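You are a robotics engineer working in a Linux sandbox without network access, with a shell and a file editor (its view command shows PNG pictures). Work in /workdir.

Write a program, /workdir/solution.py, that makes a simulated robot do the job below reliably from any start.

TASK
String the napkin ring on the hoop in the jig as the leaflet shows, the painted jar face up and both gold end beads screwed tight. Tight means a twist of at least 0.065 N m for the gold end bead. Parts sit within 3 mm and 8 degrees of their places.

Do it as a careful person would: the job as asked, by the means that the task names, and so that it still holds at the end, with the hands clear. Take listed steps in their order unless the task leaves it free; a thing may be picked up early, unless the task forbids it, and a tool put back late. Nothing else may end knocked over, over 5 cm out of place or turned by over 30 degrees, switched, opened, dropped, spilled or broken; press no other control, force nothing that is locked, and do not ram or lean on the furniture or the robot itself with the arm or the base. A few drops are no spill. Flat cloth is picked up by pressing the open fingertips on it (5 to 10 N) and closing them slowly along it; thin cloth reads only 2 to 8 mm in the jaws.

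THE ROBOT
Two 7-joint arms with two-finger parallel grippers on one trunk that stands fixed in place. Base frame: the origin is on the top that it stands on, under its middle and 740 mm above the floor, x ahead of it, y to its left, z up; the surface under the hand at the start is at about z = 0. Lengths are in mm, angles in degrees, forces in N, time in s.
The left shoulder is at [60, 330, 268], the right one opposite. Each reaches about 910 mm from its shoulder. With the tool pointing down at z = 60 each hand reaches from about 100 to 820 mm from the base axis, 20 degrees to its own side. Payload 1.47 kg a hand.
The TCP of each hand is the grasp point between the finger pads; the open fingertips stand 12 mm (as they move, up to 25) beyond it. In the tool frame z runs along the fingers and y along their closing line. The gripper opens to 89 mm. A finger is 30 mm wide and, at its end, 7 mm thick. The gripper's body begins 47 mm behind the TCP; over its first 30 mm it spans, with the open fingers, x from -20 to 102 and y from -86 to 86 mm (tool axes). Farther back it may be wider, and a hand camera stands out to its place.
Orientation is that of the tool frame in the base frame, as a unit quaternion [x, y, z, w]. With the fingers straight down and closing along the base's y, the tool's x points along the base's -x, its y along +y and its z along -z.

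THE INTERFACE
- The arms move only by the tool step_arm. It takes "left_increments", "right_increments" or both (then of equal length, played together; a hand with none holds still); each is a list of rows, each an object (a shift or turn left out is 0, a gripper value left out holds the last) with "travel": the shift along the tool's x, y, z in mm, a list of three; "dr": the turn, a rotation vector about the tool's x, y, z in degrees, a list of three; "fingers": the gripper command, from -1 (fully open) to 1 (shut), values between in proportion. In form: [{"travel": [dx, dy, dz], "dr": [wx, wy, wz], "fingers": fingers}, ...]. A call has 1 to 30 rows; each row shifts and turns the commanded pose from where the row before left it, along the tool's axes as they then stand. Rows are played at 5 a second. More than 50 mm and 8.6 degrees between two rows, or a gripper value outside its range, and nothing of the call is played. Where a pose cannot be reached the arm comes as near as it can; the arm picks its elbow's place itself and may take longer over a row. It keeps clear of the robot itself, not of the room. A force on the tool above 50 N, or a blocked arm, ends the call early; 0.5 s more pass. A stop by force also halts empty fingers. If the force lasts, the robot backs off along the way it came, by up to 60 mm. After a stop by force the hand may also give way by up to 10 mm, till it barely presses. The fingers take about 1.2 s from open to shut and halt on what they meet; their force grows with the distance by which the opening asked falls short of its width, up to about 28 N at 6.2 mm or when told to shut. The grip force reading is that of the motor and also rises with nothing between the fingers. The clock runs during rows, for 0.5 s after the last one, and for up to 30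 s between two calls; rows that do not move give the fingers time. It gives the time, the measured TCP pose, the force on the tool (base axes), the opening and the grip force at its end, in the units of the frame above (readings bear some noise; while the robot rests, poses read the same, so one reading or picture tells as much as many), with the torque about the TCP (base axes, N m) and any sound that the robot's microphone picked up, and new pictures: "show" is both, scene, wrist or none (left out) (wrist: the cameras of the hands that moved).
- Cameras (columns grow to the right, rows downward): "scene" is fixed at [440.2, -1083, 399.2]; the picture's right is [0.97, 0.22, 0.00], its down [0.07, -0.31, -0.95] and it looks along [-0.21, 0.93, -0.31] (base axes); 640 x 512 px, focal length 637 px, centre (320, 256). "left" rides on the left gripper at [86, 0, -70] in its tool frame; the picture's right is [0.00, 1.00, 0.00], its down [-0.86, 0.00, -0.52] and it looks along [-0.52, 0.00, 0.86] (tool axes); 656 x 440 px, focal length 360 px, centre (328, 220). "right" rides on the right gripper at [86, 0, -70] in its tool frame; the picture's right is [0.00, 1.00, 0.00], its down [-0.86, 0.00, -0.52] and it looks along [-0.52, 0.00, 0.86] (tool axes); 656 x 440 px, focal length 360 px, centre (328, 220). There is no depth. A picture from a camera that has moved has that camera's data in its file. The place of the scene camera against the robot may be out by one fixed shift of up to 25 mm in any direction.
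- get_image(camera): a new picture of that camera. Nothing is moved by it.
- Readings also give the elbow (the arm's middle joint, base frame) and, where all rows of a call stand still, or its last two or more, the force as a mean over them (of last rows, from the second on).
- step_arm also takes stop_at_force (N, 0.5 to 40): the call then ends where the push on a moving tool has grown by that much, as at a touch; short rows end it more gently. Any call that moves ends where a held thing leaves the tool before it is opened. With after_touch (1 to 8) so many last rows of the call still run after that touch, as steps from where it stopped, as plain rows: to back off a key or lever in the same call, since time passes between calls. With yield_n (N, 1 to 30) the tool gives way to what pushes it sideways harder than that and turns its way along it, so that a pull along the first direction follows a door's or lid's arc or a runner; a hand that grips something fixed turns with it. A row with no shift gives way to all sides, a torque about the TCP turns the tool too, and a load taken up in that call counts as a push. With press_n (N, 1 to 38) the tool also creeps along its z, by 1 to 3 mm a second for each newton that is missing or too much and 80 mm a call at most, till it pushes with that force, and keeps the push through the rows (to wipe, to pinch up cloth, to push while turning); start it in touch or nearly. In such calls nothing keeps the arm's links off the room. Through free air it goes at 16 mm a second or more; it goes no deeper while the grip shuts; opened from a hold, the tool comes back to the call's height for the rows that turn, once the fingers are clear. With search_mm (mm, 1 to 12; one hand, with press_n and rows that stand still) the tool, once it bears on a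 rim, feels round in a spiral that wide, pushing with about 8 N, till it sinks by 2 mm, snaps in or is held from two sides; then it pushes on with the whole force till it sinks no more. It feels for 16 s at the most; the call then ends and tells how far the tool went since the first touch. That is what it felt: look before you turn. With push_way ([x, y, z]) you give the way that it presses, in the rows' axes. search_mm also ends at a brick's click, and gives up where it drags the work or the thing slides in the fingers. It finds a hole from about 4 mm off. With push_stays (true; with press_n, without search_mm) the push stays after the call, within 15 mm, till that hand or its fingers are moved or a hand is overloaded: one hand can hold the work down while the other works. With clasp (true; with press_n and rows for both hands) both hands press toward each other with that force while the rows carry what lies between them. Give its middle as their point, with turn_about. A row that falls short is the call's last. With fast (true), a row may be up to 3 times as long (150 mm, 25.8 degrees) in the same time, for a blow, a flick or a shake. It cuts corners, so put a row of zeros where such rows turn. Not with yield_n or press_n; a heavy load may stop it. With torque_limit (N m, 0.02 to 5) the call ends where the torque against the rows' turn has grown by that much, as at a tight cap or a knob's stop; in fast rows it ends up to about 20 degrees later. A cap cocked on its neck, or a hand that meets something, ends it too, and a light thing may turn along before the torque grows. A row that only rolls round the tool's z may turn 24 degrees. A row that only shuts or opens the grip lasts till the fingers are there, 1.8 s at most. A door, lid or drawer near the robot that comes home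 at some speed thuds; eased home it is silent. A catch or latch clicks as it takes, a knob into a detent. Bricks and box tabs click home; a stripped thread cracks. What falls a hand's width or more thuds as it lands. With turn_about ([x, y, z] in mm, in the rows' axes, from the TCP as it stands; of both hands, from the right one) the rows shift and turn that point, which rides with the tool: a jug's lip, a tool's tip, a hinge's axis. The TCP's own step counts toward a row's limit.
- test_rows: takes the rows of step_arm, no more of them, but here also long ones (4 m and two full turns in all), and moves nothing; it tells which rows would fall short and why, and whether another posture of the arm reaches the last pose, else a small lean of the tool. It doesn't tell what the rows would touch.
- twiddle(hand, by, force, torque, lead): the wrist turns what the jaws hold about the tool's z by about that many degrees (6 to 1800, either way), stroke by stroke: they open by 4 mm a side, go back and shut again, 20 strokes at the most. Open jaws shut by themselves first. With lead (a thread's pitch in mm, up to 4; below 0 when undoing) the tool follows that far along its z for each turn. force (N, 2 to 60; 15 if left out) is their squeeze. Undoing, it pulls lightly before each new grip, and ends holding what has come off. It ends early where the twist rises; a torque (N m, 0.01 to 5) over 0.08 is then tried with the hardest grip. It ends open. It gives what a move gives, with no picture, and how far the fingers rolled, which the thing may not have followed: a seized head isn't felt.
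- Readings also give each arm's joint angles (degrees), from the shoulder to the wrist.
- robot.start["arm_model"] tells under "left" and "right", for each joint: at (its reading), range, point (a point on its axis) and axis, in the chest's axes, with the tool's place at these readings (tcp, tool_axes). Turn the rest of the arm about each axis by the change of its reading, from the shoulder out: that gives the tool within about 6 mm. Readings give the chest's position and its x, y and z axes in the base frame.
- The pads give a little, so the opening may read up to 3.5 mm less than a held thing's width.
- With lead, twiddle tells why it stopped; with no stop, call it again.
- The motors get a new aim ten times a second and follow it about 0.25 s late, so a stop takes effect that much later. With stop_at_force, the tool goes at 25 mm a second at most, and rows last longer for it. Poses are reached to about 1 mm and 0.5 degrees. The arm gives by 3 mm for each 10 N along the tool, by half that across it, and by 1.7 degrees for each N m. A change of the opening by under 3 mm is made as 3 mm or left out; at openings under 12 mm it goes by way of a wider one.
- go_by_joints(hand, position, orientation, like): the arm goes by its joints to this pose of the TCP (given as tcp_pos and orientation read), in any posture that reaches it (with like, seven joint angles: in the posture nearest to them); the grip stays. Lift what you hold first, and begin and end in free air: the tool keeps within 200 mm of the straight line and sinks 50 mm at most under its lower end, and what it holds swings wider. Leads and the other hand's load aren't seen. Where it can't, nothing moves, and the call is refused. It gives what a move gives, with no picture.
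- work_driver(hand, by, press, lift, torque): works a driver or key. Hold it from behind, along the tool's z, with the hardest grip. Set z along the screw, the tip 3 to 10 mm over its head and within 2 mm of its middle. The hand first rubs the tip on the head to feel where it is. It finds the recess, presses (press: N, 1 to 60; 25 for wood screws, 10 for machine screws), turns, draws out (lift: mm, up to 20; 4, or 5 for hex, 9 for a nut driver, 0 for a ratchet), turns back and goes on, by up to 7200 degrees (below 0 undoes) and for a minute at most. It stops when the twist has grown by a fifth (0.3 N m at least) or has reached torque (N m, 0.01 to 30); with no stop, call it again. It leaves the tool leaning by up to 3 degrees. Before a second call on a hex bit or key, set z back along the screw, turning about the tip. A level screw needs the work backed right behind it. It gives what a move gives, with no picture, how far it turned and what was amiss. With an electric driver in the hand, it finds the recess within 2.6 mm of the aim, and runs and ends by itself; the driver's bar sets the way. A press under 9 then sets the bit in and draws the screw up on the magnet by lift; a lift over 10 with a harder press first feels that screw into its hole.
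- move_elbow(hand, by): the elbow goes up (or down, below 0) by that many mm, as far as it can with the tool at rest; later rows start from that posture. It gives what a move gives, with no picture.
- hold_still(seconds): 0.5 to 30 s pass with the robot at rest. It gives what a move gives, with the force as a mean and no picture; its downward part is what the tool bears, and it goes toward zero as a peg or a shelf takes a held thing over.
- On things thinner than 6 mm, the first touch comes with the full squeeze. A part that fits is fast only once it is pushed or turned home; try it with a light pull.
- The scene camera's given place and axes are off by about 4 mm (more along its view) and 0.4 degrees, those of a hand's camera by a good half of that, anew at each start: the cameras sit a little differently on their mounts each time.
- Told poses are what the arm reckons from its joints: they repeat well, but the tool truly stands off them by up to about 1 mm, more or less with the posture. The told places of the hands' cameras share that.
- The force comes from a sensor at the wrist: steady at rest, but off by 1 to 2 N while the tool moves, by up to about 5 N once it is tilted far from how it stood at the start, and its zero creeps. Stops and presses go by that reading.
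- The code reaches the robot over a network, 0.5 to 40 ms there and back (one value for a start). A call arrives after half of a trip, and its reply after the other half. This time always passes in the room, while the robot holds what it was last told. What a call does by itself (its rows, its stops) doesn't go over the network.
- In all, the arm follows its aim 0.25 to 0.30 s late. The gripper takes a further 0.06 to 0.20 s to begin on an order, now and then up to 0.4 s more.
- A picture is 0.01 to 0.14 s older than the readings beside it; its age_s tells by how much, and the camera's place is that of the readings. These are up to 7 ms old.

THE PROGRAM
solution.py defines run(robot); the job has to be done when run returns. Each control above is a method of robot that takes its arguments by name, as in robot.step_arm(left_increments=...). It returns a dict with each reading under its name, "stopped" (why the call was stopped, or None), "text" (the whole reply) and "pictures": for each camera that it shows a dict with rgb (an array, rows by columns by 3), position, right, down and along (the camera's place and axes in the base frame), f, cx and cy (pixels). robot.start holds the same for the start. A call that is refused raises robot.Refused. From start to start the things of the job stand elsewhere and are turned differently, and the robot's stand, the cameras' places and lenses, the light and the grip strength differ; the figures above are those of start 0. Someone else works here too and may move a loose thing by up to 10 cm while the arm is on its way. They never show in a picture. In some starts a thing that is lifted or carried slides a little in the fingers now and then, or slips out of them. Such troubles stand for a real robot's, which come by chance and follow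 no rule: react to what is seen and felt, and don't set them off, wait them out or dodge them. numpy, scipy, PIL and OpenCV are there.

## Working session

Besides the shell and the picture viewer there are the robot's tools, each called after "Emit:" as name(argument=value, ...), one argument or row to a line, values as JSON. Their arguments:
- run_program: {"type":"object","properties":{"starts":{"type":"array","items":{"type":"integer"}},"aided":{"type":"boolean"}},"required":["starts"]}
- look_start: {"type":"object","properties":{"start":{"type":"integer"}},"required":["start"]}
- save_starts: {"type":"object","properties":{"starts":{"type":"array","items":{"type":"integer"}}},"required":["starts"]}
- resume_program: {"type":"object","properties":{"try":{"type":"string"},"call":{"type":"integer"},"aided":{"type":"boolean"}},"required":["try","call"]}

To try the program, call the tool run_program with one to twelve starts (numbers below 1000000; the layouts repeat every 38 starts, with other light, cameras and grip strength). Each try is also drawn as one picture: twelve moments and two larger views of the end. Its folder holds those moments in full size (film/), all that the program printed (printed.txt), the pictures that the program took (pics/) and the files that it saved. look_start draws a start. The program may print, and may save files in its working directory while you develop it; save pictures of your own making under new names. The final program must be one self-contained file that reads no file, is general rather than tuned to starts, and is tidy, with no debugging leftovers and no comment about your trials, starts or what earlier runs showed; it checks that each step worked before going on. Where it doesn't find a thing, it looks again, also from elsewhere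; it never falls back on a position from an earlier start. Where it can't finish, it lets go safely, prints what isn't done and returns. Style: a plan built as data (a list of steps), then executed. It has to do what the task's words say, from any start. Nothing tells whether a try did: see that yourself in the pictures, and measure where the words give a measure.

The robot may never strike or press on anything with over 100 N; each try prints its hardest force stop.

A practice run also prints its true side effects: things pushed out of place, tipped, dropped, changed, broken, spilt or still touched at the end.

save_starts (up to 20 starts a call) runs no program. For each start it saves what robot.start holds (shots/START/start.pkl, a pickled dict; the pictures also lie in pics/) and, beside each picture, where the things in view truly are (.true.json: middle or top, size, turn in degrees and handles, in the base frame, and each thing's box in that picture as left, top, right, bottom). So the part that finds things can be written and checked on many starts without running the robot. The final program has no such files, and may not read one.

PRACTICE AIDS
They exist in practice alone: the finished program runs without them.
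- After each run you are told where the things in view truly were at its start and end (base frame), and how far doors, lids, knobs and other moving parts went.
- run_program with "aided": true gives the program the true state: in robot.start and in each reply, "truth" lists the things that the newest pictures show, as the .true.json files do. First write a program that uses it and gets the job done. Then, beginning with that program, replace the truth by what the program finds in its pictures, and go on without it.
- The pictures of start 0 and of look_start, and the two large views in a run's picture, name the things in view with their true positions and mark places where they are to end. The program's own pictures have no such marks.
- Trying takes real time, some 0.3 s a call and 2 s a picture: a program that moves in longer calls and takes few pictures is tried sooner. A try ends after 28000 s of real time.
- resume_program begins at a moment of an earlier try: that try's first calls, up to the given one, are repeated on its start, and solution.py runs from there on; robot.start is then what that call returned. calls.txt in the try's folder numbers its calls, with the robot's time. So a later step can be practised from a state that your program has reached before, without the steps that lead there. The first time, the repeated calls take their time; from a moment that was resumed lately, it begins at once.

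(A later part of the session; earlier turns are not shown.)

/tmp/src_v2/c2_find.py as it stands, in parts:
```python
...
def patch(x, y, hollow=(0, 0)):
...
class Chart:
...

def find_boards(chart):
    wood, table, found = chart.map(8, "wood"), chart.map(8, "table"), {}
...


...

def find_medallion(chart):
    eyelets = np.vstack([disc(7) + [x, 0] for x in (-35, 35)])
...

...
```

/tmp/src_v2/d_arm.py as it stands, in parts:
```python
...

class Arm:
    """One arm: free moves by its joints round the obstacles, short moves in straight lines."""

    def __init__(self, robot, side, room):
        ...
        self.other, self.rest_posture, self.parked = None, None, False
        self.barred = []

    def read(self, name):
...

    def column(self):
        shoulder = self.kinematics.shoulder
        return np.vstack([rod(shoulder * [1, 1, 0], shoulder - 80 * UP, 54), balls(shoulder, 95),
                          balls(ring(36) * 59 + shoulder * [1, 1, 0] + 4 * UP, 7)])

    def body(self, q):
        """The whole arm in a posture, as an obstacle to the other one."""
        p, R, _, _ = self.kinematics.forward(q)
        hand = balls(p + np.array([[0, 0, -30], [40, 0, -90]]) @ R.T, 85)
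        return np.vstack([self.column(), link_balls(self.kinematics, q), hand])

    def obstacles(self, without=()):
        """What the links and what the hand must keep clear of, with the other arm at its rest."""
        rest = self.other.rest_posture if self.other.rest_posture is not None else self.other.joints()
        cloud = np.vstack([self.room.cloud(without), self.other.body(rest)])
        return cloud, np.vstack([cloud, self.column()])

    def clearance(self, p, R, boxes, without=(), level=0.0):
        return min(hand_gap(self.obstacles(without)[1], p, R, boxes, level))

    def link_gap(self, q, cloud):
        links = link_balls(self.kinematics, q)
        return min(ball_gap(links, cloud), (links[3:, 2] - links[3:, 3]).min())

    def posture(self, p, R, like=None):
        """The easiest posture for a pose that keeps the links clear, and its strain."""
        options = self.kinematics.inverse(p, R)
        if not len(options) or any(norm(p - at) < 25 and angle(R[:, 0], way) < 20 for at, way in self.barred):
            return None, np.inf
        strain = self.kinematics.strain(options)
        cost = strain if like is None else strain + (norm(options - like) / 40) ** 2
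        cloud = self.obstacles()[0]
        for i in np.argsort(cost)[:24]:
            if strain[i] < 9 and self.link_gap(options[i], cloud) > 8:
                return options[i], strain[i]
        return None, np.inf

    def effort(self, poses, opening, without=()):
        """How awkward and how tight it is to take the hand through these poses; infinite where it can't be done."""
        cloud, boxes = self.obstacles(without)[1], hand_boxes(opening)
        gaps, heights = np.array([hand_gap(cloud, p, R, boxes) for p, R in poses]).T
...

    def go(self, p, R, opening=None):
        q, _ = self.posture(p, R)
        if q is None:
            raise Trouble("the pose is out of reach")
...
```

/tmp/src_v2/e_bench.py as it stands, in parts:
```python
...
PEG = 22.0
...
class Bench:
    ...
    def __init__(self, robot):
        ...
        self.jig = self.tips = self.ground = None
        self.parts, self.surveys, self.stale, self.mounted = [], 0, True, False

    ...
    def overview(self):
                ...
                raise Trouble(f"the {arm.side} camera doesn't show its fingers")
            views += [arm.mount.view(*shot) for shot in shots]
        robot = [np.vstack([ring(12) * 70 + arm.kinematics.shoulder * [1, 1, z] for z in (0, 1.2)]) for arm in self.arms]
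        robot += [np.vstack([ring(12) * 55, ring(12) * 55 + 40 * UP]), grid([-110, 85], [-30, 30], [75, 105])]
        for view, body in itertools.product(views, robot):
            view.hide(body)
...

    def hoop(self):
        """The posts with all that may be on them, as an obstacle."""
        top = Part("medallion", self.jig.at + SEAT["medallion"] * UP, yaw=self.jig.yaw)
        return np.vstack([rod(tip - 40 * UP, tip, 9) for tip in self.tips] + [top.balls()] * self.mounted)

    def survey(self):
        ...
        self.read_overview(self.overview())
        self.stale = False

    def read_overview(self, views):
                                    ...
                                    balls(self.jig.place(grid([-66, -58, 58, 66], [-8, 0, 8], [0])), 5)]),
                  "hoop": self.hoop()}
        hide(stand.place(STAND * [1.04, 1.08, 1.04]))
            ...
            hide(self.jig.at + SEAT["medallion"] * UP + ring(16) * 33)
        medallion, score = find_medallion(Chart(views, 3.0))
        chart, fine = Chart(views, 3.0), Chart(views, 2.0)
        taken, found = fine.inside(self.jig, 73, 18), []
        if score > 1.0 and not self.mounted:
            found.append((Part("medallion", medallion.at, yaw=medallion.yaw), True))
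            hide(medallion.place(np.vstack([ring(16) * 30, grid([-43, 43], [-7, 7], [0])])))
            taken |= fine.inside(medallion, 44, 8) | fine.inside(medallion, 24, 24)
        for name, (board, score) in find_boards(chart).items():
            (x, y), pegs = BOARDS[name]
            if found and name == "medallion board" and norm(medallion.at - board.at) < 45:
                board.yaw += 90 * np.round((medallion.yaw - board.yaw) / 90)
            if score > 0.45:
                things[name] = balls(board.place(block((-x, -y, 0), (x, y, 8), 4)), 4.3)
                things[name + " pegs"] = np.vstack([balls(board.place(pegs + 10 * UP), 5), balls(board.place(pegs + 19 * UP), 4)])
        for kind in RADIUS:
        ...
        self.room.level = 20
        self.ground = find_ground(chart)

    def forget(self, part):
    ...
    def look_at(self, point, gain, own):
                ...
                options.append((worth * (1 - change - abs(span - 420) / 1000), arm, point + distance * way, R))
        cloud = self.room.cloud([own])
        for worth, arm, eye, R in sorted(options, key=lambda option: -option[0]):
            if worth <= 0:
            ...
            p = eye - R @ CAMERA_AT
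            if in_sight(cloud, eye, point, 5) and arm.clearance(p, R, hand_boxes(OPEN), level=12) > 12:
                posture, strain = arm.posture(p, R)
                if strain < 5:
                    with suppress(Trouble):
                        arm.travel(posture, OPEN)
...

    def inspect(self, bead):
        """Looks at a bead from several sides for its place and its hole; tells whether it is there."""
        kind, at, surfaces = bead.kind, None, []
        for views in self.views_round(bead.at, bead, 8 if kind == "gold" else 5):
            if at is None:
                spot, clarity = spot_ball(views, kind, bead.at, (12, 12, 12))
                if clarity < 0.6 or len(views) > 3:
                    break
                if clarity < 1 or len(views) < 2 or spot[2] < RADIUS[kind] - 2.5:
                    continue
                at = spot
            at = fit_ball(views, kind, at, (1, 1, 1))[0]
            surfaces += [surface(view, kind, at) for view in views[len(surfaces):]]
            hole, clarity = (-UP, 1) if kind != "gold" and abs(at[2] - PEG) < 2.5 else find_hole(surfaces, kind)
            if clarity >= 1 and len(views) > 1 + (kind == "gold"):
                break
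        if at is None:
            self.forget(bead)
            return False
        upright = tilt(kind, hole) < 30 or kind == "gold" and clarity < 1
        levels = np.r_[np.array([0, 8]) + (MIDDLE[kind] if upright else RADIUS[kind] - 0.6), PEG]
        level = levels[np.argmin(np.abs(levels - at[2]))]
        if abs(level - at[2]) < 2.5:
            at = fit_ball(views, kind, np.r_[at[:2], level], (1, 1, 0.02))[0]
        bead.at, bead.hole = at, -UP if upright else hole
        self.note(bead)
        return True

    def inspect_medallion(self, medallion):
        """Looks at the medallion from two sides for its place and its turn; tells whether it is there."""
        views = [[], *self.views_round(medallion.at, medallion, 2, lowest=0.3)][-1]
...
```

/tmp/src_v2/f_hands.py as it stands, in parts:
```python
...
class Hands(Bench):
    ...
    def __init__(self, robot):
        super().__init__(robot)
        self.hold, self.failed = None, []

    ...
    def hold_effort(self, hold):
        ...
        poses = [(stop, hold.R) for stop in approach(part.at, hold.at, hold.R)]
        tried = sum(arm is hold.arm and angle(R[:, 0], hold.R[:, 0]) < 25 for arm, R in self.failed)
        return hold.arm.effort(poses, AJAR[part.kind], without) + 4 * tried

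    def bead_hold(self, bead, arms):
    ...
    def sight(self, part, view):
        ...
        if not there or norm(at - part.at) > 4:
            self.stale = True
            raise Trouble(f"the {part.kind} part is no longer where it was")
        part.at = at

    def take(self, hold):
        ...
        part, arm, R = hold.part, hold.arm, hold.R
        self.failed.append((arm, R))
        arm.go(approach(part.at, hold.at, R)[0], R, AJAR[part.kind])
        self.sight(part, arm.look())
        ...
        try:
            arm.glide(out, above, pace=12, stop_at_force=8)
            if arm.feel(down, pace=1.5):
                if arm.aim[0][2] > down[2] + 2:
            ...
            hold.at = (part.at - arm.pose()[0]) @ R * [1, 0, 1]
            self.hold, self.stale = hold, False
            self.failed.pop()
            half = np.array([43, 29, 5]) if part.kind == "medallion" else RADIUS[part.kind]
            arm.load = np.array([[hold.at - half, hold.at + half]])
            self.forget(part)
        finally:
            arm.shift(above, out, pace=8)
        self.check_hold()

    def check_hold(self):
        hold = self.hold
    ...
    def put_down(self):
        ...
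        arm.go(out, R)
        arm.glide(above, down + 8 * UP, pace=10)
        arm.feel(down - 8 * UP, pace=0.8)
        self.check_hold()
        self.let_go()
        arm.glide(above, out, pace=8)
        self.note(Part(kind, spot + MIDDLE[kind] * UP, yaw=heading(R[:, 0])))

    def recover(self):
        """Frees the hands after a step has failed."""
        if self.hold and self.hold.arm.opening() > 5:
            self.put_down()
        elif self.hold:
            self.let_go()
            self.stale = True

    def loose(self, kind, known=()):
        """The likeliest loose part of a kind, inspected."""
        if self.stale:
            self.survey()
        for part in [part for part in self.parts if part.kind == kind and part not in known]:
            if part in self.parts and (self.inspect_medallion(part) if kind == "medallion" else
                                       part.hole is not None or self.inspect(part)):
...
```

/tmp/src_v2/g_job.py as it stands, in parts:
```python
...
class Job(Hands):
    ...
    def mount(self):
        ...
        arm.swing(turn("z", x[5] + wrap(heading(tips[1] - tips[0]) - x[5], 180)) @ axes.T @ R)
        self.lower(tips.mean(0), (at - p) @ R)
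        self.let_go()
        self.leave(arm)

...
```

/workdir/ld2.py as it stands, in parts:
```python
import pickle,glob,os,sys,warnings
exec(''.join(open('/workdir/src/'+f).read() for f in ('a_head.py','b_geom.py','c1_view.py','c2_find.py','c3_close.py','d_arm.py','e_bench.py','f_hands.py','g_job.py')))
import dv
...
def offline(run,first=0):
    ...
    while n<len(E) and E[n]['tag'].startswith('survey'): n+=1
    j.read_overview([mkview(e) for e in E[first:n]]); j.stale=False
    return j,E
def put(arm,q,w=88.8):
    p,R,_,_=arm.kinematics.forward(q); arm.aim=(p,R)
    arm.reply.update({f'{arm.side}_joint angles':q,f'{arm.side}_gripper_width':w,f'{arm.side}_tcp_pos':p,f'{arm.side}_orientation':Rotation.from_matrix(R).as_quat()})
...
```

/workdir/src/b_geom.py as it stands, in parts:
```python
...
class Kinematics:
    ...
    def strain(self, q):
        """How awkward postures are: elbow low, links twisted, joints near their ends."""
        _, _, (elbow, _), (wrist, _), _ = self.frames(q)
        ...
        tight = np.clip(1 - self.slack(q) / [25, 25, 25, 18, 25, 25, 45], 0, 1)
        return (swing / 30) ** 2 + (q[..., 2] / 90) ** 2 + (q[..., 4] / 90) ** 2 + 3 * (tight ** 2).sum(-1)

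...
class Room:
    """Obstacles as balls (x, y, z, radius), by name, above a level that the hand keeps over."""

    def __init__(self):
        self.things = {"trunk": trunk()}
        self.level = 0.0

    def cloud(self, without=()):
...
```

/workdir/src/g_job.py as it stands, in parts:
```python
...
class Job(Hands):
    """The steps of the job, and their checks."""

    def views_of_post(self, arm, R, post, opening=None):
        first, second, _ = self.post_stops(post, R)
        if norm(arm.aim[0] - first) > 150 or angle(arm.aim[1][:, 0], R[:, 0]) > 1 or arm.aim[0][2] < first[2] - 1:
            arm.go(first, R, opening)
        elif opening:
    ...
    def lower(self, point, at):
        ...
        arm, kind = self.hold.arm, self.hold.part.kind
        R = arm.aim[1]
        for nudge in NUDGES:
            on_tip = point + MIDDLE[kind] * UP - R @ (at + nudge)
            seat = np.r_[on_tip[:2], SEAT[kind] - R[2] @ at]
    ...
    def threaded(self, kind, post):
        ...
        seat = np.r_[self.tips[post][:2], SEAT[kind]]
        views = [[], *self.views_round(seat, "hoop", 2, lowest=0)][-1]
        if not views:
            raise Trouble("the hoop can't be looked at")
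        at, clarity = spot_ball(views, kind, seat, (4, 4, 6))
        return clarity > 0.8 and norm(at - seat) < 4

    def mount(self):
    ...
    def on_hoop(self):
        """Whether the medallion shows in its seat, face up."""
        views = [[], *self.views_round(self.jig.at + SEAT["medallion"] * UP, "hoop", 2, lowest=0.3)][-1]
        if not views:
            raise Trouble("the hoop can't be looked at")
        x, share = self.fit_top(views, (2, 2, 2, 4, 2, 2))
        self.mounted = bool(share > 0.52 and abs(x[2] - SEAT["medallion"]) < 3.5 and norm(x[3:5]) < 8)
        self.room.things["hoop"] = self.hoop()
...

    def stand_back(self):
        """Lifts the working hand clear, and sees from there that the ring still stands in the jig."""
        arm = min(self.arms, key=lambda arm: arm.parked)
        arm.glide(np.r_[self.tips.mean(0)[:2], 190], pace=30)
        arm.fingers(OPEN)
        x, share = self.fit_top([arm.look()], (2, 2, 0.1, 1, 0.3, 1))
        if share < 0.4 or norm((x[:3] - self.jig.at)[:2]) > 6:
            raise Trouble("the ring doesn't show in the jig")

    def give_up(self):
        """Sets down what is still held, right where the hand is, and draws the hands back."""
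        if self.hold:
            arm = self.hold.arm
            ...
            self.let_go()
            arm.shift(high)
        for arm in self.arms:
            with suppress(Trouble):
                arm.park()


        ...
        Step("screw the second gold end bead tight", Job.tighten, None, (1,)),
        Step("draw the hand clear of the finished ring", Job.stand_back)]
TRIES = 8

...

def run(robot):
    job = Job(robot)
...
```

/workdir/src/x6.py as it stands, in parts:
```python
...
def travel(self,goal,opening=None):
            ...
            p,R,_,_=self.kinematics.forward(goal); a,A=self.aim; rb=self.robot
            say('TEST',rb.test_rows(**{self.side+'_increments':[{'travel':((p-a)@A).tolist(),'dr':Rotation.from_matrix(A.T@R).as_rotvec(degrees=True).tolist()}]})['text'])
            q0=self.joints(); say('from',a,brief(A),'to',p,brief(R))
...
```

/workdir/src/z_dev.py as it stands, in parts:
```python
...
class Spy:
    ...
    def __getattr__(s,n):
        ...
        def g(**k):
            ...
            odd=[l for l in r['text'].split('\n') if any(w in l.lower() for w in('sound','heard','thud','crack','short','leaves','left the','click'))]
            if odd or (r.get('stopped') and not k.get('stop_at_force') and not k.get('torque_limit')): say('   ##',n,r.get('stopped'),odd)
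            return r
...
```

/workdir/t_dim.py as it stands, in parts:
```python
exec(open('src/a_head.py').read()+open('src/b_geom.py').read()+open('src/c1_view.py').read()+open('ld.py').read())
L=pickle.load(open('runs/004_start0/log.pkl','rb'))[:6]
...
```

```bash
cd /workdir; cat t_plan.py | head -40; python - <<'E'
s=open('src/d_arm.py').read()
a=s.index("    def column(self):"); b=s.index("    def go(self, p, R")
new='''    def column(self):
        """The stand under the shoulder, with the margin that the robot keeps from it."""
        foot = self.kinematics.shoulder * [1, 1, 0]
        return rod(foot, foot + 200 * UP, 72)

    def body(self, q):
        """The whole arm in a posture, as an obstacle to the other one."""
        p, R = self.kinematics.forward(q)
        hand = balls(p + np.array([[0, 0, -30], [40, 0, -90]]) @ R.T, 90)
        return np.vstack([self.column(), self.kinematics.links(q) + [0, 0, 0, 8], hand])

    def obstacles(self, without=()):
        """What the arm must keep clear of, with the other one at its rest."""
        rest = self.other.joints() if self.other.rest_posture is None else self.other.rest_posture
        return np.vstack([self.room.cloud(without), self.other.body(rest)])

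    def hand_gap(self, p, R, boxes, cloud, level):
        return hand_gap(np.vstack([cloud, self.column()]), p, R, boxes, level)

    def link_gap(self, q, cloud, boxes):
        """The least distance of the links from obstacles and from the table, and of the wrist and hand from the shoulder."""
        if any(np.abs(q - barred).max() < 12 for barred in self.barred):
            return -1.0
        links = self.kinematics.links(q)
        root, wrist = links[:len(LINKS[0])], links[-len(LINKS[-1]) - 2:]
        return min(ball_gap(links, cloud), (links[:, 2] - links[:, 3]).min(), ball_gap(wrist, root),
                   hand_gap(root, *self.kinematics.forward(q), boxes)[0])

    def posture(self, p, R, like=None, opening=OPEN):
        """The easiest posture for a pose that keeps the links clear, and its strain."""
        options = self.kinematics.inverse(p, R)
        strain = self.kinematics.strain(options)
        cost = strain if like is None else strain + (norm(options - like) / 40) ** 2
        cloud, boxes = self.obstacles(), hand_boxes(opening)
        for i in np.argsort(cost)[:60:2]:
            if strain[i] < 13 and self.link_gap(options[i], cloud, boxes) > 8:
                return options[i], strain[i]
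        return None, np.inf

    def effort(self, poses, opening, without=()):
        """How awkward and how tight it is to take the hand through these poses; infinite where it can't be done."""
        cloud, boxes = self.obstacles(without), hand_boxes(opening)
        gap, height = np.min([self.hand_gap(p, R, boxes, cloud, 0) for p, R in poses], 0)
        if gap < -1 or height < 0:
            return np.inf
        last, worst = None, 0
        for p, R in poses:
            q, strain = self.posture(p, R, last, opening)
            if q is None or last is not None and np.abs(q - last).max() > 50:
                return np.inf
            last, worst = q, max(worst, strain)
        p, R = poses[0]
        mishaps = sum(norm(p - at) < 60 and angle(R[:, 0], axes[:, 0]) < 25 for at, axes in self.mishaps)
        span = norm((p - self.kinematics.shoulder)[:2])
        return worst + 12 / max(gap, 1.5) + 10 * max(1.5 - gap, 0) + ((span - 400) / 300) ** 2 + 5 * mishaps

    def gap(self, q, cloud, boxes):
        p, R = self.kinematics.forward(q)
        return min(*self.hand_gap(p, R, boxes, cloud, self.room.level), self.link_gap(q, cloud, boxes) + 6)

    def ways_out(self, q):
        """Runs of postures from q on that draw the hand back, lift it, or both, the shortest first."""
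        p, R = self.kinematics.forward(q)
        inward, runs = unit((self.kinematics.shoulder - p) * [1, 1, 0]), []
        for run, low in (([q], p), ([q, self.posture(p - 70 * R[:, 2], R, q, 30)[0]], p - 70 * R[:, 2])):
            if run[-1] is not None:
                stops = [low + (z - low[2]) * UP + pull * inward for z, pull in LIFTS if z > low[2] + 30]
                runs += [run] + [run + [self.posture(stop, R, run[-1], 30)[0]] for stop in stops]
        return sorted((run for run in runs if run[-1] is not None), key=path_length)

    def route(self, goal):
        """Postures from here to the goal, between which straight moves of the joints are clear."""
        start, cloud, boxes = self.joints(), self.obstacles(), self.boxes()
        ends = [(self.kinematics.forward(q)[0], self.gap(q, cloud, boxes) - 1.5) for q in (start, goal)]
        if ends[1][1] < -0.5:
            raise Trouble("there is no room for the hand")

        @functools.cache
        def free(a, b, margin, slope):
            """Near a tight end of the route, the gap only has to grow by a slope."""
            count = int(np.abs(np.subtract(b, a)) @ [11, 11, 6, 9, 4, 5, 2] / 12) + 2
            for q in np.linspace(a, b, count)[np.argsort(np.arange(count) * 0.618 % 1)]:
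                p = self.kinematics.forward(q)[0]
                if self.gap(q, cloud, boxes) < min(margin, *(gap + slope * norm(p - end) for end, gap in ends)):
                    return False
            return True

        def clear(path, *care):
            return all(free(tuple(a), tuple(b), *care) for a, b in zip(path, path[1:]))

        if clear([start, goal], *CARE[0]):
            return [start, goal]
        outs, ins = self.ways_out(start), self.ways_out(goal)
        middles = [[]] + [[self.rest_posture]] * (self.rest_posture is not None)
        for care in CARE:
            runs = [[run for run in runs if clear(run, *care)] for runs in (outs, ins)]
            paths = [first + middle + last[::-1] for first, last, middle in itertools.product(*runs, middles)]
            for path in sorted(paths, key=path_length):
                if clear(path, *care):
                    return path
        raise Trouble("there is no clear way for the arm")

    def leg(self, q):
        """One short move of the joints. A posture that the robot refuses or shuns isn't tried again."""
        p, R = self.kinematics.forward(q)
        self.parked = False
        try:
            self.reply = self.robot.go_by_joints(hand=self.side, position=p.tolist(), like=q.tolist(),
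                                                 orientation=Rotation.from_matrix(R).as_quat().tolist())
        except self.robot.Refused:
            self.barred.append(q)
            return False
        arrived = not self.reply["stopped"] and norm(self.pose()[0] - p) < 4
        self.aim = (p, R) if arrived else self.pose()
        if not arrived:
            self.room.disturbed = True
            raise Trouble(f"the arm was held up ({self.reply['stopped']})")
        if np.abs(self.joints() - q).max() > 15:
            self.barred.append(q)
            return False
        return True

    def spread(self, opening):
        """Sets the opening of the empty hand, first drawing it back to where the fingers have room for that."""
        boxes = np.vstack([hand_boxes(width) for width in np.linspace(opening, self.opening(), 5)])
        cloud, here = self.obstacles(), self.joints()
        if abs(opening - self.opening()) > 2 and self.gap(here, cloud, boxes) < 5:
            roomy = (run[-1] for run in self.ways_out(here) if self.gap(run[-1], cloud, boxes) > 5)
            self.travel(next(roomy, self.rest_posture))
        self.fingers(opening)

    def travel(self, goal, opening=None):
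        """Goes to a posture through free air, in legs so short that the robot keeps to the route."""
        if goal is not self.rest_posture:
            self.other.park()
        if opening:
            self.spread(opening)
        for _ in range(3):
            try:
                path = self.route(goal)
            except Trouble:
                self.mishaps.append(self.kinematics.forward(goal))
                raise
            if all(self.leg(q) for a, b in zip(path, path[1:])
                   for q in np.linspace(a, b, int(np.max(np.abs(b - a) / LEG)) + 2)[1:]):
                return
        self.mishaps.append(self.kinematics.forward(goal))
        raise Trouble("the robot refuses the way")

'''
s=s[:a]+new+s[b:]
s=s.replace('''class Arm:
''','''LEG = np.array([30, 30, 40, 30, 45, 45, 70])  # the most that each joint turns in one move
LIFTS = [(160, 0), (250, 0), (250, 100), (250, -100), (360, 0), (360, 100)]  # heights, and pulls toward the shoulder
CARE = [(16, 0.15), (6, 0)]  # margins for a route, and how fast they are to be gained from its ends


def path_length(path):
    return np.abs(np.diff(path, axis=0)).sum() + 10 * len(path)


class Arm:
''')
s=s.replace("        self.barred = []\n","        self.barred, self.mishaps = [], []\n")
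s=s.replace('''        q, _ = self.posture(p, R)
        if q is None:''','''        q, _ = self.posture(p, R, opening=opening or self.opening())
        if q is None:''')
open('src/d_arm.py','w').write(s)
s=open('src/b_geom.py').read()
s=s.replace('''        """How awkward postures are: elbow low, links twisted, joints near their ends."""''','''        """How awkward postures are: elbow low, links twisted, wrist flipped, joints near their ends."""''')
s=s.replace('''        return (swing / 30) ** 2 + (q[..., 2] / 90) ** 2 + (q[..., 4] / 90) ** 2 + 3 * (tight ** 2).sum(-1)''','''        flipped = np.clip((np.abs(q[..., 4]) - 80) / 40, 0, 1)
        return (swing / 30) ** 2 + (q[..., 2] / 90) ** 2 + (q[..., 4] / 90) ** 2 + 4 * flipped + 3 * (tight ** 2).sum(-1)''')
open('src/b_geom.py','w').write(s)
E
```

```text
exec(open("ld2.py").read())
import time
class Fake:
    def __init__(s,st): s.start=st
def load(f):
    log,truth,st=pickle.load(open(f,'rb')); views=[]
    for side in ('left','right'):
        m=Mount(); m.calibrate([p for s,p,r in log if s==side])
        for s,p,r in log:
            if s==side: views.append(m.view(p,np.array(r[s+'_tcp_pos']),Rotation.from_quat(r[s+'_orientation']).as_matrix(),88.8))
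    return views,truth,st
def ax(R): return None if R is None else f"y{heading(np.cross(R[:,1],UP)):.0f}/l{np.degrees(np.arctan2(R[2,0],-R[2,2])):.0f}"
ims=[]
for f in sorted(glob.glob('runs/010_*/log.pkl'))[int(sys.argv[1]):int(sys.argv[2])]:
    views,truth,st=load(f); j=Job(Fake(st))
    for arm in j.arms:
        arm.rest_posture=arm.posture(arm.kinematics.shoulder*[1,1,0]+[220,arm.sign*250,350],tool_axes(-arm.sign*150))[0]; arm.parked=True
    j.read_overview(views); t0=time.time()
    m=[p for p in j.parts if p.kind=='medallion']; tm=[t for t in truth if 'jar' in t['name']][0]
    print(f[9:17],'jig',j.jig.at[:2],j.jig.yaw,'med',[(p.at-tm['centre'],wrap(p.yaw-tm['yaw'],180)) for p in m])
    print('   posts',[(a.side,k,[ax(j.post_axes(a,k,p)) for p in (0,1)]) for a in j.arms for k in('blue','gold')],'%.1fs'%(time.time()-t0))
    arms=[a for a in j.arms if j.post_axes(a,'gold',0) is not None]
    seen=set()
    for t in truth:
        k=t['name'].split()[0]; c=np.array(t['centre'],float)
        if k not in('blue','white','gold') or tuple(c) in seen: continue
        seen.add(tuple(c)); b=Part(k,c,turn('z',t['yaw'])@turn('y',t['tilt'])@-UP); j.note(b); t0=time.time()
        try: h=j.bead_hold(b,arms); print('  ',k,c,t['tilt'],h.arm.side,ax(h.R),h.at,h.lean,h.direct,'eff %.1f'%j.hold_effort(h),'%.1fs'%(time.time()-t0))
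        except Trouble as e: print('  ',k,c,'!!!',e)
    ch=Chart(views,3.0); im=np.uint8(np.clip(np.nan_to_num(np.exp(ch.tones(0)[...,0]))*130,0,255)); im=np.dstack([im]*3)
    for g in j.ground: cv2.circle(im,tuple(((g[:2]-AREA[0])/3).astype(int)[::-1].tolist()),1,(0,200,0),-1)
    for a,col in zip(j.arms,((255,0,0),(0,0,255))):
        for g,c in j.free_spots(a): cv2.circle(im,tuple(((g[:2]-AREA[0])/3).astype(int)[::-1].tolist()),3,col,1)
    ims.append(im[::-1,::-1])
dv.sheet(ims,3,f'v/a.png')
```

```bash
cd /workdir; python - <<'E'
def sub(f,*pairs):
    s=open('src/'+f).read()
    for a,b in pairs:
        assert s.count(a)>=1,(f,a)
        s=s.replace(a,b)
    open('src/'+f,'w').write(s)
sub('b_geom.py',('''    """Obstacles as balls (x, y, z, radius), by name, above a level that the hand keeps over."""''','''    """Obstacles as balls (x, y, z, radius), by name; a level that the hand keeps over; whether things may have moved."""'''),
 ("        self.level = 0.0\n","        self.level, self.stale = 0.0, True\n"))
sub('d_arm.py',("self.room.disturbed = True","self.room.stale = True"))
s=open('src/c2_find.py').read()
a=s.index("def find_boards("); b=s.index("def find_medallion(")
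s=s[:a]+'''def fit_board(views, board, x, y):
    """A board's place, made exact by its outline: the foot of the sides that face a camera, the top of the others."""
    out = np.repeat(ring(4), 12, 0)
    along = np.cross(UP, out)
    points = (out + along * np.tile(np.linspace(-0.9, 0.9, 12), 4)[:, None]) * [x, y, 0]

    def outline(place):
        frame, outlines = Frame(np.r_[place[:2], 0], place[2]), []
        for view in views:
            edge = points + np.outer(np.sum(out * (frame.local(view.at) - points), 1) < 0, 8 * UP)
            outlines.append((view.project(frame.place(edge)), view.project(frame.place(edge + along))))
        return outlines

    place, _ = fit_outline(outline, [view.rgb for view in views], np.r_[board.at[:2], board.yaw], (4, 4, 4), (5, 3, 2), 4)
    return Frame(np.r_[place[:2], 0], place[2])


def find_boards(chart):
    wood, table, found = chart.map(8, "wood"), chart.map(8, "table"), {}
    while len(found) < len(BOARDS):
        fits = {name: chart.match([(wood, patch(x, y), 0.5), (wood - table, patch(x, y, (x - 8, y - 8)), 0.25),
                                   (table - wood, patch(x + 8, y + 8, (x, y)), 0.25)], np.arange(0, 180, 6))
                for name, ((x, y), _) in BOARDS.items() if name not in found}
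        name = max(fits, key=lambda name: fits[name][1])
        found[name] = fits[name]
        wood = np.where(chart.inside(fits[name][0], *BOARDS[name][0]), 0, wood)
    return found


def find_table(chart):
    """A map of how far inside the table's edges each place lies, and points of its bare top well inside them."""
    bare = chart.mean(chart.map(0, "table"), disc(15)) > 0.5
    labels, _ = ndimage.label(bare)
    top = np.argwhere(labels == 1 + np.argmax(np.bincount(labels.ravel())[1:]))
    inside = cv2.fillConvexPoly(np.zeros(bare.shape, np.uint8), cv2.convexHull(np.int32(top[:, ::-1])), 1)
    depth = ndimage.distance_transform_edt(np.pad(inside, 1))[1:-1, 1:-1] * chart.step
    return depth, chart.points[::9, ::9][((depth > 100) & ndimage.binary_erosion(bare, iterations=12))[::9, ::9]]


'''+s[b:]
open('src/c2_find.py','w').write(s)
sub('e_bench.py',
("self.parts, self.surveys, self.stale, self.mounted = [], 0, True, False","self.parts, self.surveys, self.mounted = [], 0, False"),
("        self.stale = False\n","        self.room.stale = False\n"),
('''            views += [arm.mount.view(*shot) for shot in shots]
''','''            views += [arm.mount.view(*shot) for shot in shots]
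        if len(views) < len(SURVEY):
            raise Trouble("the table can't be looked at")
'''),
('''        medallion, score = find_medallion(Chart(views, 3.0))
        chart, fine = Chart(views, 3.0), Chart(views, 2.0)
        taken, found = fine.inside(self.jig, 73, 18), []
''','''        chart, fine = Chart(views, 3.0), Chart(views, 2.0)
        depth, self.ground = find_table(fine)
        taken, found = fine.inside(self.jig, 73, 18) | (depth == 0), []
        for foot, radius in [(np.zeros(3), 58)] + [(arm.kinematics.shoulder * [1, 1, 0], 70) for arm in self.arms]:
            taken |= norm(fine.points - foot) < radius
        medallion, score = find_medallion(Chart(views, 3.0))
'''),
('''            if score > 0.45:
''','''            if score > 0.45:
                board = fit_board(views, board, x, y)
'''),
("        self.ground = find_ground(chart)\n",""),
('''            if in_sight(cloud, eye, point, 5) and arm.clearance(p, R, hand_boxes(OPEN), level=12) > 12:
                posture, strain = arm.posture(p, R)
                if strain < 5:
''','''            if in_sight(cloud, eye, point, 5) and min(arm.hand_gap(p, R, boxes, arm.obstacles(), self.room.level)) > 14:
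                posture, strain = arm.posture(p, R)
                if strain < 4.5:
'''),
("        cloud = self.room.cloud([own])\n","        cloud, boxes = self.room.cloud([own]), hand_boxes(OPEN)\n"),
)
s=open('src/e_bench.py').read()
a=s.index("    def inspect(self, bead):"); b=s.index("    def inspect_medallion(")
s=s[:a]+'''    def inspect(self, bead):
        """Looks at a bead from several sides for its place and its hole; tells whether it is there."""
        kind, at, surfaces = bead.kind, None, []
        for views in self.views_round(bead.at, bead, 8 if kind == "gold" else 5):
            if at is None:
                spot, _ = spot_ball(views, kind, np.r_[bead.at[:2], 15], (15, 15, 11))
                spot, clarity = spot_ball(views, kind, spot, (6, 6, 4))
                if clarity < 0.6 or len(views) > 4:
                    break
                if clarity < 1 or len(views) < 2 or not RADIUS[kind] - 3 < spot[2] < 32:
                    continue
                at = spot
            at = fit_ball(views, kind, at, (1, 1, 1))[0]
            surfaces += [surface(view, kind, at) for view in views[len(surfaces):]]
            hole, clarity = (-UP, 1) if kind != "gold" and abs(at[2] - PEG) < 2.5 else find_hole(surfaces, kind)
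            if clarity >= 1 and len(views) > 1 + (kind == "gold"):
                break
        if at is None:
            self.forget(bead)
            return False
        upright = tilt(kind, hole) < 30 or kind == "gold" and clarity < 1
        levels = np.r_[np.array([0, 8]) + (MIDDLE[kind] if upright else RADIUS[kind] - 0.6), PEG]
        level = levels[np.argmin(np.abs(levels - at[2]))]
        if abs(level - at[2]) < 2.5:
            at = fit_ball(views, kind, np.r_[at[:2], level], (1, 1, 0.02))[0]
        bead.at, bead.hole = at, -UP if upright else hole
        self.note(bead)
        return True

'''+s[b:]
open('src/e_bench.py','w').write(s)

sub('f_hands.py',
("self.hold, self.failed = None, []","self.hold = None"),
('''        tried = sum(arm is hold.arm and angle(R[:, 0], hold.R[:, 0]) < 25 for arm, R in self.failed)
        return hold.arm.effort(poses, AJAR[part.kind], without) + 4 * tried
''','''        return hold.arm.effort(poses, AJAR[part.kind], without)
'''),
('''        self.failed.append((arm, R))
''',''),
('''        self.stale = True
        try:
            arm.glide(out, above, pace=12''','''        try:
            arm.glide(out, above, pace=12'''),
('''            self.hold, self.stale = hold, False
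            self.failed.pop()
''','''            self.hold = hold
'''),
('''            self.forget(part)
        finally:''','''            self.forget(part)
        except Trouble:
            arm.mishaps.append((out, R))
            part.hole = None
            raise
        finally:'''),
('''        arm.glide(above, down + 8 * UP, pace=10)
        arm.feel(down - 8 * UP, pace=0.8)
        self.check_hold()
        self.let_go()
        arm.glide(above, out, pace=8)
        self.note(Part(kind, spot + MIDDLE[kind] * UP, yaw=heading(R[:, 0])))
''','''        arm.glide(above, pace=10)
        arm.feel(down - 10 * UP, pace=0.8)
        self.let_go()
        self.note(Part(kind, spot + MIDDLE[kind] * UP, yaw=heading(R[:, 0])))
        arm.glide(above, out, pace=8)
'''),
('''        if self.hold and self.hold.arm.opening() > 5:
            self.put_down()
        elif self.hold:
            self.let_go()
            self.stale = True
''','''        if self.hold:
            self.hold.arm.fingers(0)
            if self.hold.arm.opening() > 5:
                self.put_down()
            else:
                self.let_go()
                self.room.stale = True
'''),
('''        """The likeliest loose part of a kind, inspected."""
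        if self.stale:
            self.survey()
        for part in [part for part in self.parts if part.kind == kind and part not in known]:
''','''        """The likeliest loose part of a kind, inspected. Faint traces count only right after a survey."""
        fresh = self.room.stale
        if fresh:
            self.survey()
        for part in [part for part in self.parts if part.kind == kind and part not in known
                     and (fresh or part in self.room.things)]:
'''),
("self.stale = True","self.room.stale = True"),
)
sub('g_job.py',
('''    """The steps of the job, and their checks."""
''','''    """The steps of the job, and their checks."""

    def __init__(self, robot):
        super().__init__(robot)
        self.unchecked = None  # the arm and the tool axes of a try at the hoop whose outcome hasn't been seen yet
'''),
('''        R = arm.aim[1]
        for nudge in NUDGES:''','''        R = arm.aim[1]
        self.unchecked = arm, R
        for nudge in NUDGES:'''),
('''        views = [[], *self.views_round(seat, "hoop", 2, lowest=0)][-1]
        if not views:
            raise Trouble("the hoop can't be looked at")
        at, clarity = spot_ball(views, kind, seat, (4, 4, 6))
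        return clarity > 0.8 and norm(at - seat) < 4
''','''        at, clarity = spot_ball(self.views_of_post(*self.unchecked, post), kind, seat, (4, 4, 6))
        return clarity > 0.85 and norm(at - seat) < 4.5
'''),
('''"hoop", 2, lowest=0.3)][-1]
        if not views:''','''"hoop", 2, lowest=0.6)][-1]
        if not views:'''),
("share > 0.52 and abs","share > 0.56 and abs"),
)
s=open('src/g_job.py').read()
a=s.index("    def stand_back(self):"); b=s.index("    def give_up(")
s=s[:a]+'''    def stand_back(self):
        """Sees that the ring still stands in the jig, and takes both hands to their rests."""
        if not self.on_hoop():
            raise Trouble("the ring doesn't show in the jig")
        self.park()

    def park(self):
        for arm in self.arms:
            with suppress(Trouble):
                arm.park()

'''+s[b:]
s=s.replace('''            arm.shift(high)
        for arm in self.arms:
            with suppress(Trouble):
                arm.park()
''','''            arm.shift(high)
        self.park()
''')
a=s.index("TRIES = 8"); b=s.index("def run(robot)")
s=s[:a]+'''TRIES = 12


def carry_out(job, step):
    """Tries a step till it is seen to be done; tells whether it is."""
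    for _ in range(TRIES):
        try:
            job.recover()
            if job.unchecked:
                done, job.unchecked = step.check(job, *step.arguments), None
                if done:
                    return True
            step.action(job, *step.arguments)
            if step.check is None:
                return True
        except Trouble as trouble:
            print(f"{step.text}: {trouble}")
    return False


'''+s[b:]
s=s.replace('Step("draw the hand clear of the finished ring"','Step("look the ring over and draw the hands clear"')
open('src/g_job.py','w').write(s)
E
sed -i 's/j.stale=False/j.room.stale=False/; s/p,R,_,_=arm.kinematics.forward(q)/p,R=arm.kinematics.forward(q)/' ld2.py; grep -n "clearance\|link_balls\|\.stale\b" src/[a-g]*.py | grep -v room.stale; ls runs | grep 010_ | wc -l; ls runs | grep 010_ | tr '\n' ' '; ls shots | wc -l
```

```text
src/b_geom.py:218:        self.level, self.stale = 0.0, True
12
010_start114 010_start115 010_start116 010_start117 010_start118 010_start120 010_start123 010_start125 010_start128 010_start129 010_start130 010_start132 40
```

```bash
cd /workdir; python - <<'E'
def sub(f,*pairs):
    s=open('src/'+f).read()
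    for a,b in pairs:
        assert s.count(a)>=1,(f,a)
        s=s.replace(a,b)
    open('src/'+f,'w').write(s)
sub('e_bench.py',('''    def hoop(self):
        """The posts with all that may be on them, as an obstacle."""''','''    def hoop(self, covered):
        """The posts with their beads, and with the medallion where they are covered, as an obstacle."""'''),
("[top.balls()] * self.mounted)","[top.balls()] * covered)"),
('"hoop": self.hoop()}','"hoop": self.hoop(self.mounted)}'))
sub('g_job.py',('''        self.mounted = bool(share > 0.56 and abs(x[2] - SEAT["medallion"]) < 3.5 and norm(x[3:5]) < 8)
        self.room.things["hoop"] = self.hoop()
        return self.mounted
''','''        seated = bool(share > 0.56 and abs(x[2] - SEAT["medallion"]) < 3.5 and norm(x[3:5]) < 8)
        self.mounted |= seated
        return seated
'''),
('''        self.lower(tips.mean(0), (at - p) @ R)
''','''        self.lower(tips.mean(0), (at - p) @ R)
        self.room.things["hoop"] = self.hoop(True)
'''))
E
cat tab.py; nproc; ls shots/5 shots/5/pics
```

```text
import json,pickle,sys
import numpy as np
for s in map(int,sys.argv[1:]):
    d=pickle.load(open(f'shots/{s}/start.pkl','rb'))
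    T={}
    for c in ['scene','left','right']:
        for t in json.load(open(f'shots/{s}/pics/000_{c}.true.json'))['things']:
            T[(t['name'],tuple(t['centre']))]=t
    print('==',s,'L',d['left_tcp_pos'],'R',d['right_tcp_pos'],'cam',d['pictures']['scene']['position'])
    print('  '+'; '.join(f"{k[0].replace(' bead','').replace('napkin ring ','')} {int(t['centre'][0])},{int(t['centre'][1])},{int(t['centre'][2])} y{int(t['yaw'])}"+(f" t{t['tilt']}" if t['tilt'] else '') for k,t in sorted(T.items())))
2
shots/5:
pics
start.pkl

shots/5/pics:
000_left.json
000_left.png
000_left.true.json
000_right.json
000_right.png
000_right.true.json
000_scene.json
000_scene.png
000_scene.true.json
```

```bash
cd /workdir; cat > dry.py <<'E'
# kinematic dry run of the whole plan on true layouts: planning failures, effort, legs
import os; os.environ['OMP_NUM_THREADS']=os.environ['OPENBLAS_NUM_THREADS']='1'
exec(open("ld2.py").read())
import json,time,collections
N=int(sys.argv[1]); VERB=len(sys.argv)>2
st=pickle.load(open(f'shots/{N}/start.pkl','rb')); T={}
for c in ['scene','left','right']:
    for t in json.load(open(f'shots/{N}/pics/000_{c}.true.json'))['things']: T[(t['name'],tuple(t['centre']))]=t
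T=list(T.values())
def named(w): return [t for t in T if w in t['name']]
def fr(t): return Frame(np.r_[t['centre'][:2],0.],t['yaw'])
BE=[dict(kind=t['name'].split()[0],at=np.array(t['centre'],float),hole=turn('z',t['yaw'])@turn('y',t['tilt'])@-UP) for t in T if t['name'].endswith('bead')]
S=collections.Counter(); NOTES=[]
class Rob:
    start=st
    class Refused(Exception): pass
    def arm(s,side): return j.arms[side=='right']
    def go_by_joints(s,hand,position,like,orientation):
        a=s.arm(hand); S['legs']+=1; S['flip']+=abs(like[4])>100; aim=a.aim; put(a,np.array(like),a.opening()); return dict(a.reply,stopped=None)
    def step_arm(s,turn_about=(0,0,0),**k):
        side='left' if 'left_increments' in k else 'right'; a=s.arm(side); p,R=a.pose(); w=a.opening(); q=a.joints(); aim=a.aim; stopped=None
        for r in k[side+'_increments']:
            p=p+R@r.get('travel',[0,0,0]); R=R@Rotation.from_rotvec(r.get('dr',[0,0,0]),degrees=True).as_matrix()
            if 'fingers' in r: w=max((1-r['fingers'])*OPEN/2,WIDTH[KIND[0]])
        if k.get('torque_limit') and len(k[side+'_increments'])==30: stopped='torque'; p,R=a.pose()
        if k.get('stop_at_force')==3 and j.hold: stopped='touch'; p=p+4*UP
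        Q=a.kinematics.inverse(p,R)
        if len(Q): q=Q[np.argmin(norm(Q-q)+3*a.kinematics.strain(Q))]
        else: NOTES.append(f'row out of reach {p.round()}')
        put(a,q,w); a.aim=aim; a.reply.update({side+'_tcp_pos':p,side+'_orientation':Rotation.from_matrix(R).as_quat()}); return dict(a.reply,stopped=stopped)
KIND=['gold']
class V:
    def __init__(s,at): s.at=at
    def way_to(s,p): return unit(p-s.at)
    def within(s,*a): return s
    def hide(s,*a): pass
Arm.picture=lambda s:S.update(pics=1)
Mount.calibrate=lambda s,p:True
Mount.view=lambda s,pic,p,R,w:V(p+R@CAMERA_AT)
def nearest(kind,at): return min((b for b in BE if b['kind']==kind),key=lambda b:norm(b['at']-at))
def spot_ball(v,k,g,r):
    b=nearest(k,g); LASTB[0]=b; return (b['at'] if norm(b['at']-g)<25 and reach_ok(r) else g),2.0
def reach_ok(r): return r[1]>4
LASTB=[0]
fit_ball=lambda v,k,g,s:(g,1)
surface=lambda *a:0
find_hole=lambda s,k:(LASTB[0]['hole'],0.3 if k=='gold' and tilt(k,LASTB[0]['hole'])<30 else 2)
spot_post=lambda v,g,l:(g,1)
MED=[np.array(named('jar')[0]['centre'])+2*UP,named('jar')[0]['yaw']]
def fit_medallion(v,g,s,c): return (np.r_[MED[0],0,0,MED[1]] if s[2]==4 else np.array(g)),1
class Chart:
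    def __init__(s,*a): s.points=np.zeros((1,1,3))
    def inside(s,*a): return np.zeros((1,1),bool)
find_stand=lambda v:(fr(named('leaflet')[0]),2)
find_jig=lambda c:(fr(named('hoop')[0]),2)
find_medallion=lambda c:(Frame(MED[0],MED[1]),2)
def find_boards(c):
    out={n:(fr(named(n)[0]),1) for n in BOARDS if named(n)}
    return out
fit_board=lambda v,b,x,y:b
find_table=lambda c:(np.ones((1,1)),grid(np.arange(100,760,18),np.arange(-380,381,18),[0]))
find_beads=lambda c,k,t:[(b['at'].copy(),1) for b in BE if b['kind']==k and b['at'][2]<40]
_take=Hands.take
def take(s,h):
    KIND[0]=h.part.kind; S['takes']+=1
    if VERB: print('  take',h.part.kind,h.part.at,h.arm.side,ax(h.R),h.direct,'eff %.1f'%s.hold_effort(h))
    S['worst']=max(S['worst'],round(s.hold_effort(h)))
    _take(s,h)
    if h.part.kind!='medallion': h.b=nearest(h.part.kind,h.part.at); h.local=h.b['hole']@h.R
Hands.take=take
_let=Hands.let_go
def let_go(s):
    h=s.hold; p,R=h.arm.pose(); _let(s)
    if h.part.kind!='medallion':
        h.b['at']=p+R@h.at; h.b['hole']=R@h.local
        if h.b['at'][2]<40:
            h.b['at'][2]=MIDDLE[h.part.kind]
            if tilt(h.part.kind,h.b['hole'])<24: h.b['hole']=-UP
Hands.let_go=let_go
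_pa=Job.views_of_post
def vop(s,arm,R,post,opening=None):
    if opening: KIND[0]='gold'
    r=_pa(s,arm,R,post,opening); S['post '+arm.side]=max(S['post '+arm.side],round(abs(arm.joints()[4]))); return r
Job.views_of_post=vop
_route=Arm.route
def route(s,g):
    t=time.time()
    try: r=_route(s,g); S['via%d'%min(len(r)-2,3)]+=1; return r
    except Trouble as e:
        S['noway']+=1
        if VERB: p,R=s.kinematics.forward(g); print('  noway',e,s.side,s.pose()[0].round(),ax(s.pose()[1]),s.joints().round(),'->',p.round(),ax(R),g.round())
        raise
    finally: S['route_s']+=time.time()-t
Arm.route=route
j=Job(Rob())
for a in j.arms: a.reply=dict(a.reply)
import io,contextlib; t0=time.time(); buf=io.StringIO()
with contextlib.redirect_stdout(sys.stdout if VERB else buf):
    left=list(itertools.dropwhile(lambda step:carry_out(j,step),PLAN))
S['route_s']=round(S['route_s'])
print(N,'FAIL '+left[0].text if left else 'ok','%.0fs'%(time.time()-t0),' '.join(f'{k}={v}' for k,v in S.items() if v),dict(collections.Counter(l.split(': ')[-1] for l in buf.getvalue().splitlines())) or '',NOTES[:1] or '',
  '' if len(BE)==8 and named('medallion board') else f'[{len(BE)} beads]')
E
python dry.py 0 v
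```

```text
  take gold [ 496.  -490.     6.4] right y39/l-5 False eff 0.8
  noway there is no clear way for the arm right [ 483. -501.   86.] y39/l-5 [-20.   9.  -4. 133.   8.  36. 111.] -> [226. 178.  57.] y180/l70 [ 79.  42.  19. 109. -83.  85. 150.]
set the gold end beads out clear of the hoop: there is no clear way for the arm
  noway there is no clear way for the arm right [186. 184.  72.] y-140/l-37 [69. 49. -1. 71. 17. 93. 24.] -> [129. 139.  56.] y20/l-24 [ 94.  15.  -7. 133. -43.  30. -75.]
  noway there is no clear way for the arm right [186. 184.  72.] y-140/l-37 [69. 49. -1. 71. 17. 93. 24.] -> [128. 142.  56.] y-0/l-24 [ 96.  18.  -7. 126. -34.  41. -63.]
  noway there is no clear way for the arm right [186. 184.  72.] y-140/l-37 [69. 49. -1. 71. 17. 93. 24.] -> [ 15. 142.  94.] y0/l-37 [-14. -39. 118. 119.  -2.  53. -72.]
  noway there is no clear way for the arm right [186. 184.  72.] y-140/l-37 [69. 49. -1. 71. 17. 93. 24.] -> [ 90. 125.  85.] y20/l-24 [-157.  -30. -105.  132.  -68.   58.  -57.]
  noway there is no clear way for the arm right [186. 184.  72.] y-140/l-37 [69. 49. -1. 71. 17. 93. 24.] -> [ 87. 142.  85.] y-0/l-24 [ 46.  25.  53. 122. -52.  59. -48.]
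  noway there is no clear way for the arm right [186. 184.  72.] y-140/l-37 [69. 49. -1. 71. 17. 93. 24.] -> [141. 144.  57.] y20/l-9 [  90.   16.   -8.  130.  -11.   31. -108.]
  noway there is no clear way for the arm right [186. 184.  72.] y-140/l-37 [69. 49. -1. 71. 17. 93. 24.] -> [140. 146.  57.] y40/l-9 [  86.   15.   -4.  132.  -10.   27. -129.]
  noway there is no clear way for the arm right [128. 142.  56.] y-0/l-24 [ 96.  18.  -7. 126. -34.  41. -63.] -> [ 15. 142.  94.] y0/l-37 [-14. -39. 118. 119.  -2.  53. -72.]
  noway there is no clear way for the arm right [129. 139.  56.] y20/l-24 [ 94.  15.  -7. 133. -43.  30. -75.] -> [186. 184.  72.] y-140/l-37 [69. 49. -1. 71. 17. 93. 24.]
  noway there is no clear way for the arm right [201. 142.  72.] y180/l-37 [ 56.  30.   5. 106.  32.  68.  42.] -> [ 15. 142.  94.] y0/l-37 [-14. -39. 118. 119.  -2.  53. -72.]
  take blue [ 209. -228.    8.] right y-15/l0 True eff 8.6
thread a blue bead on the first post: the blue part doesn't go down the post
  take blue [280. 142.   8.] right y-180/l0 True eff 0.5
thread a blue bead on the second post: the blue part doesn't go down the post
  take white [ 50. -98.   8.] left y90/l0 True eff 1.4
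  take white [ 434. -195.    8.] right y-90/l0 True eff 0.8
  take medallion [ 436. -409.   24.] right y115/l0 True eff 0.8
  take gold [136.  142.    5.4] right y-180/l0 True eff 0.5
  take gold [ 383.  -301.     5.4] right y-180/l0 True eff 0.7
0 ok 105s via0=41 route_s=92 legs=232 flip=7 pics=92 via1=27 takes=8 worst=9 noway=11 via2=6 post right=11 post left=1   
```

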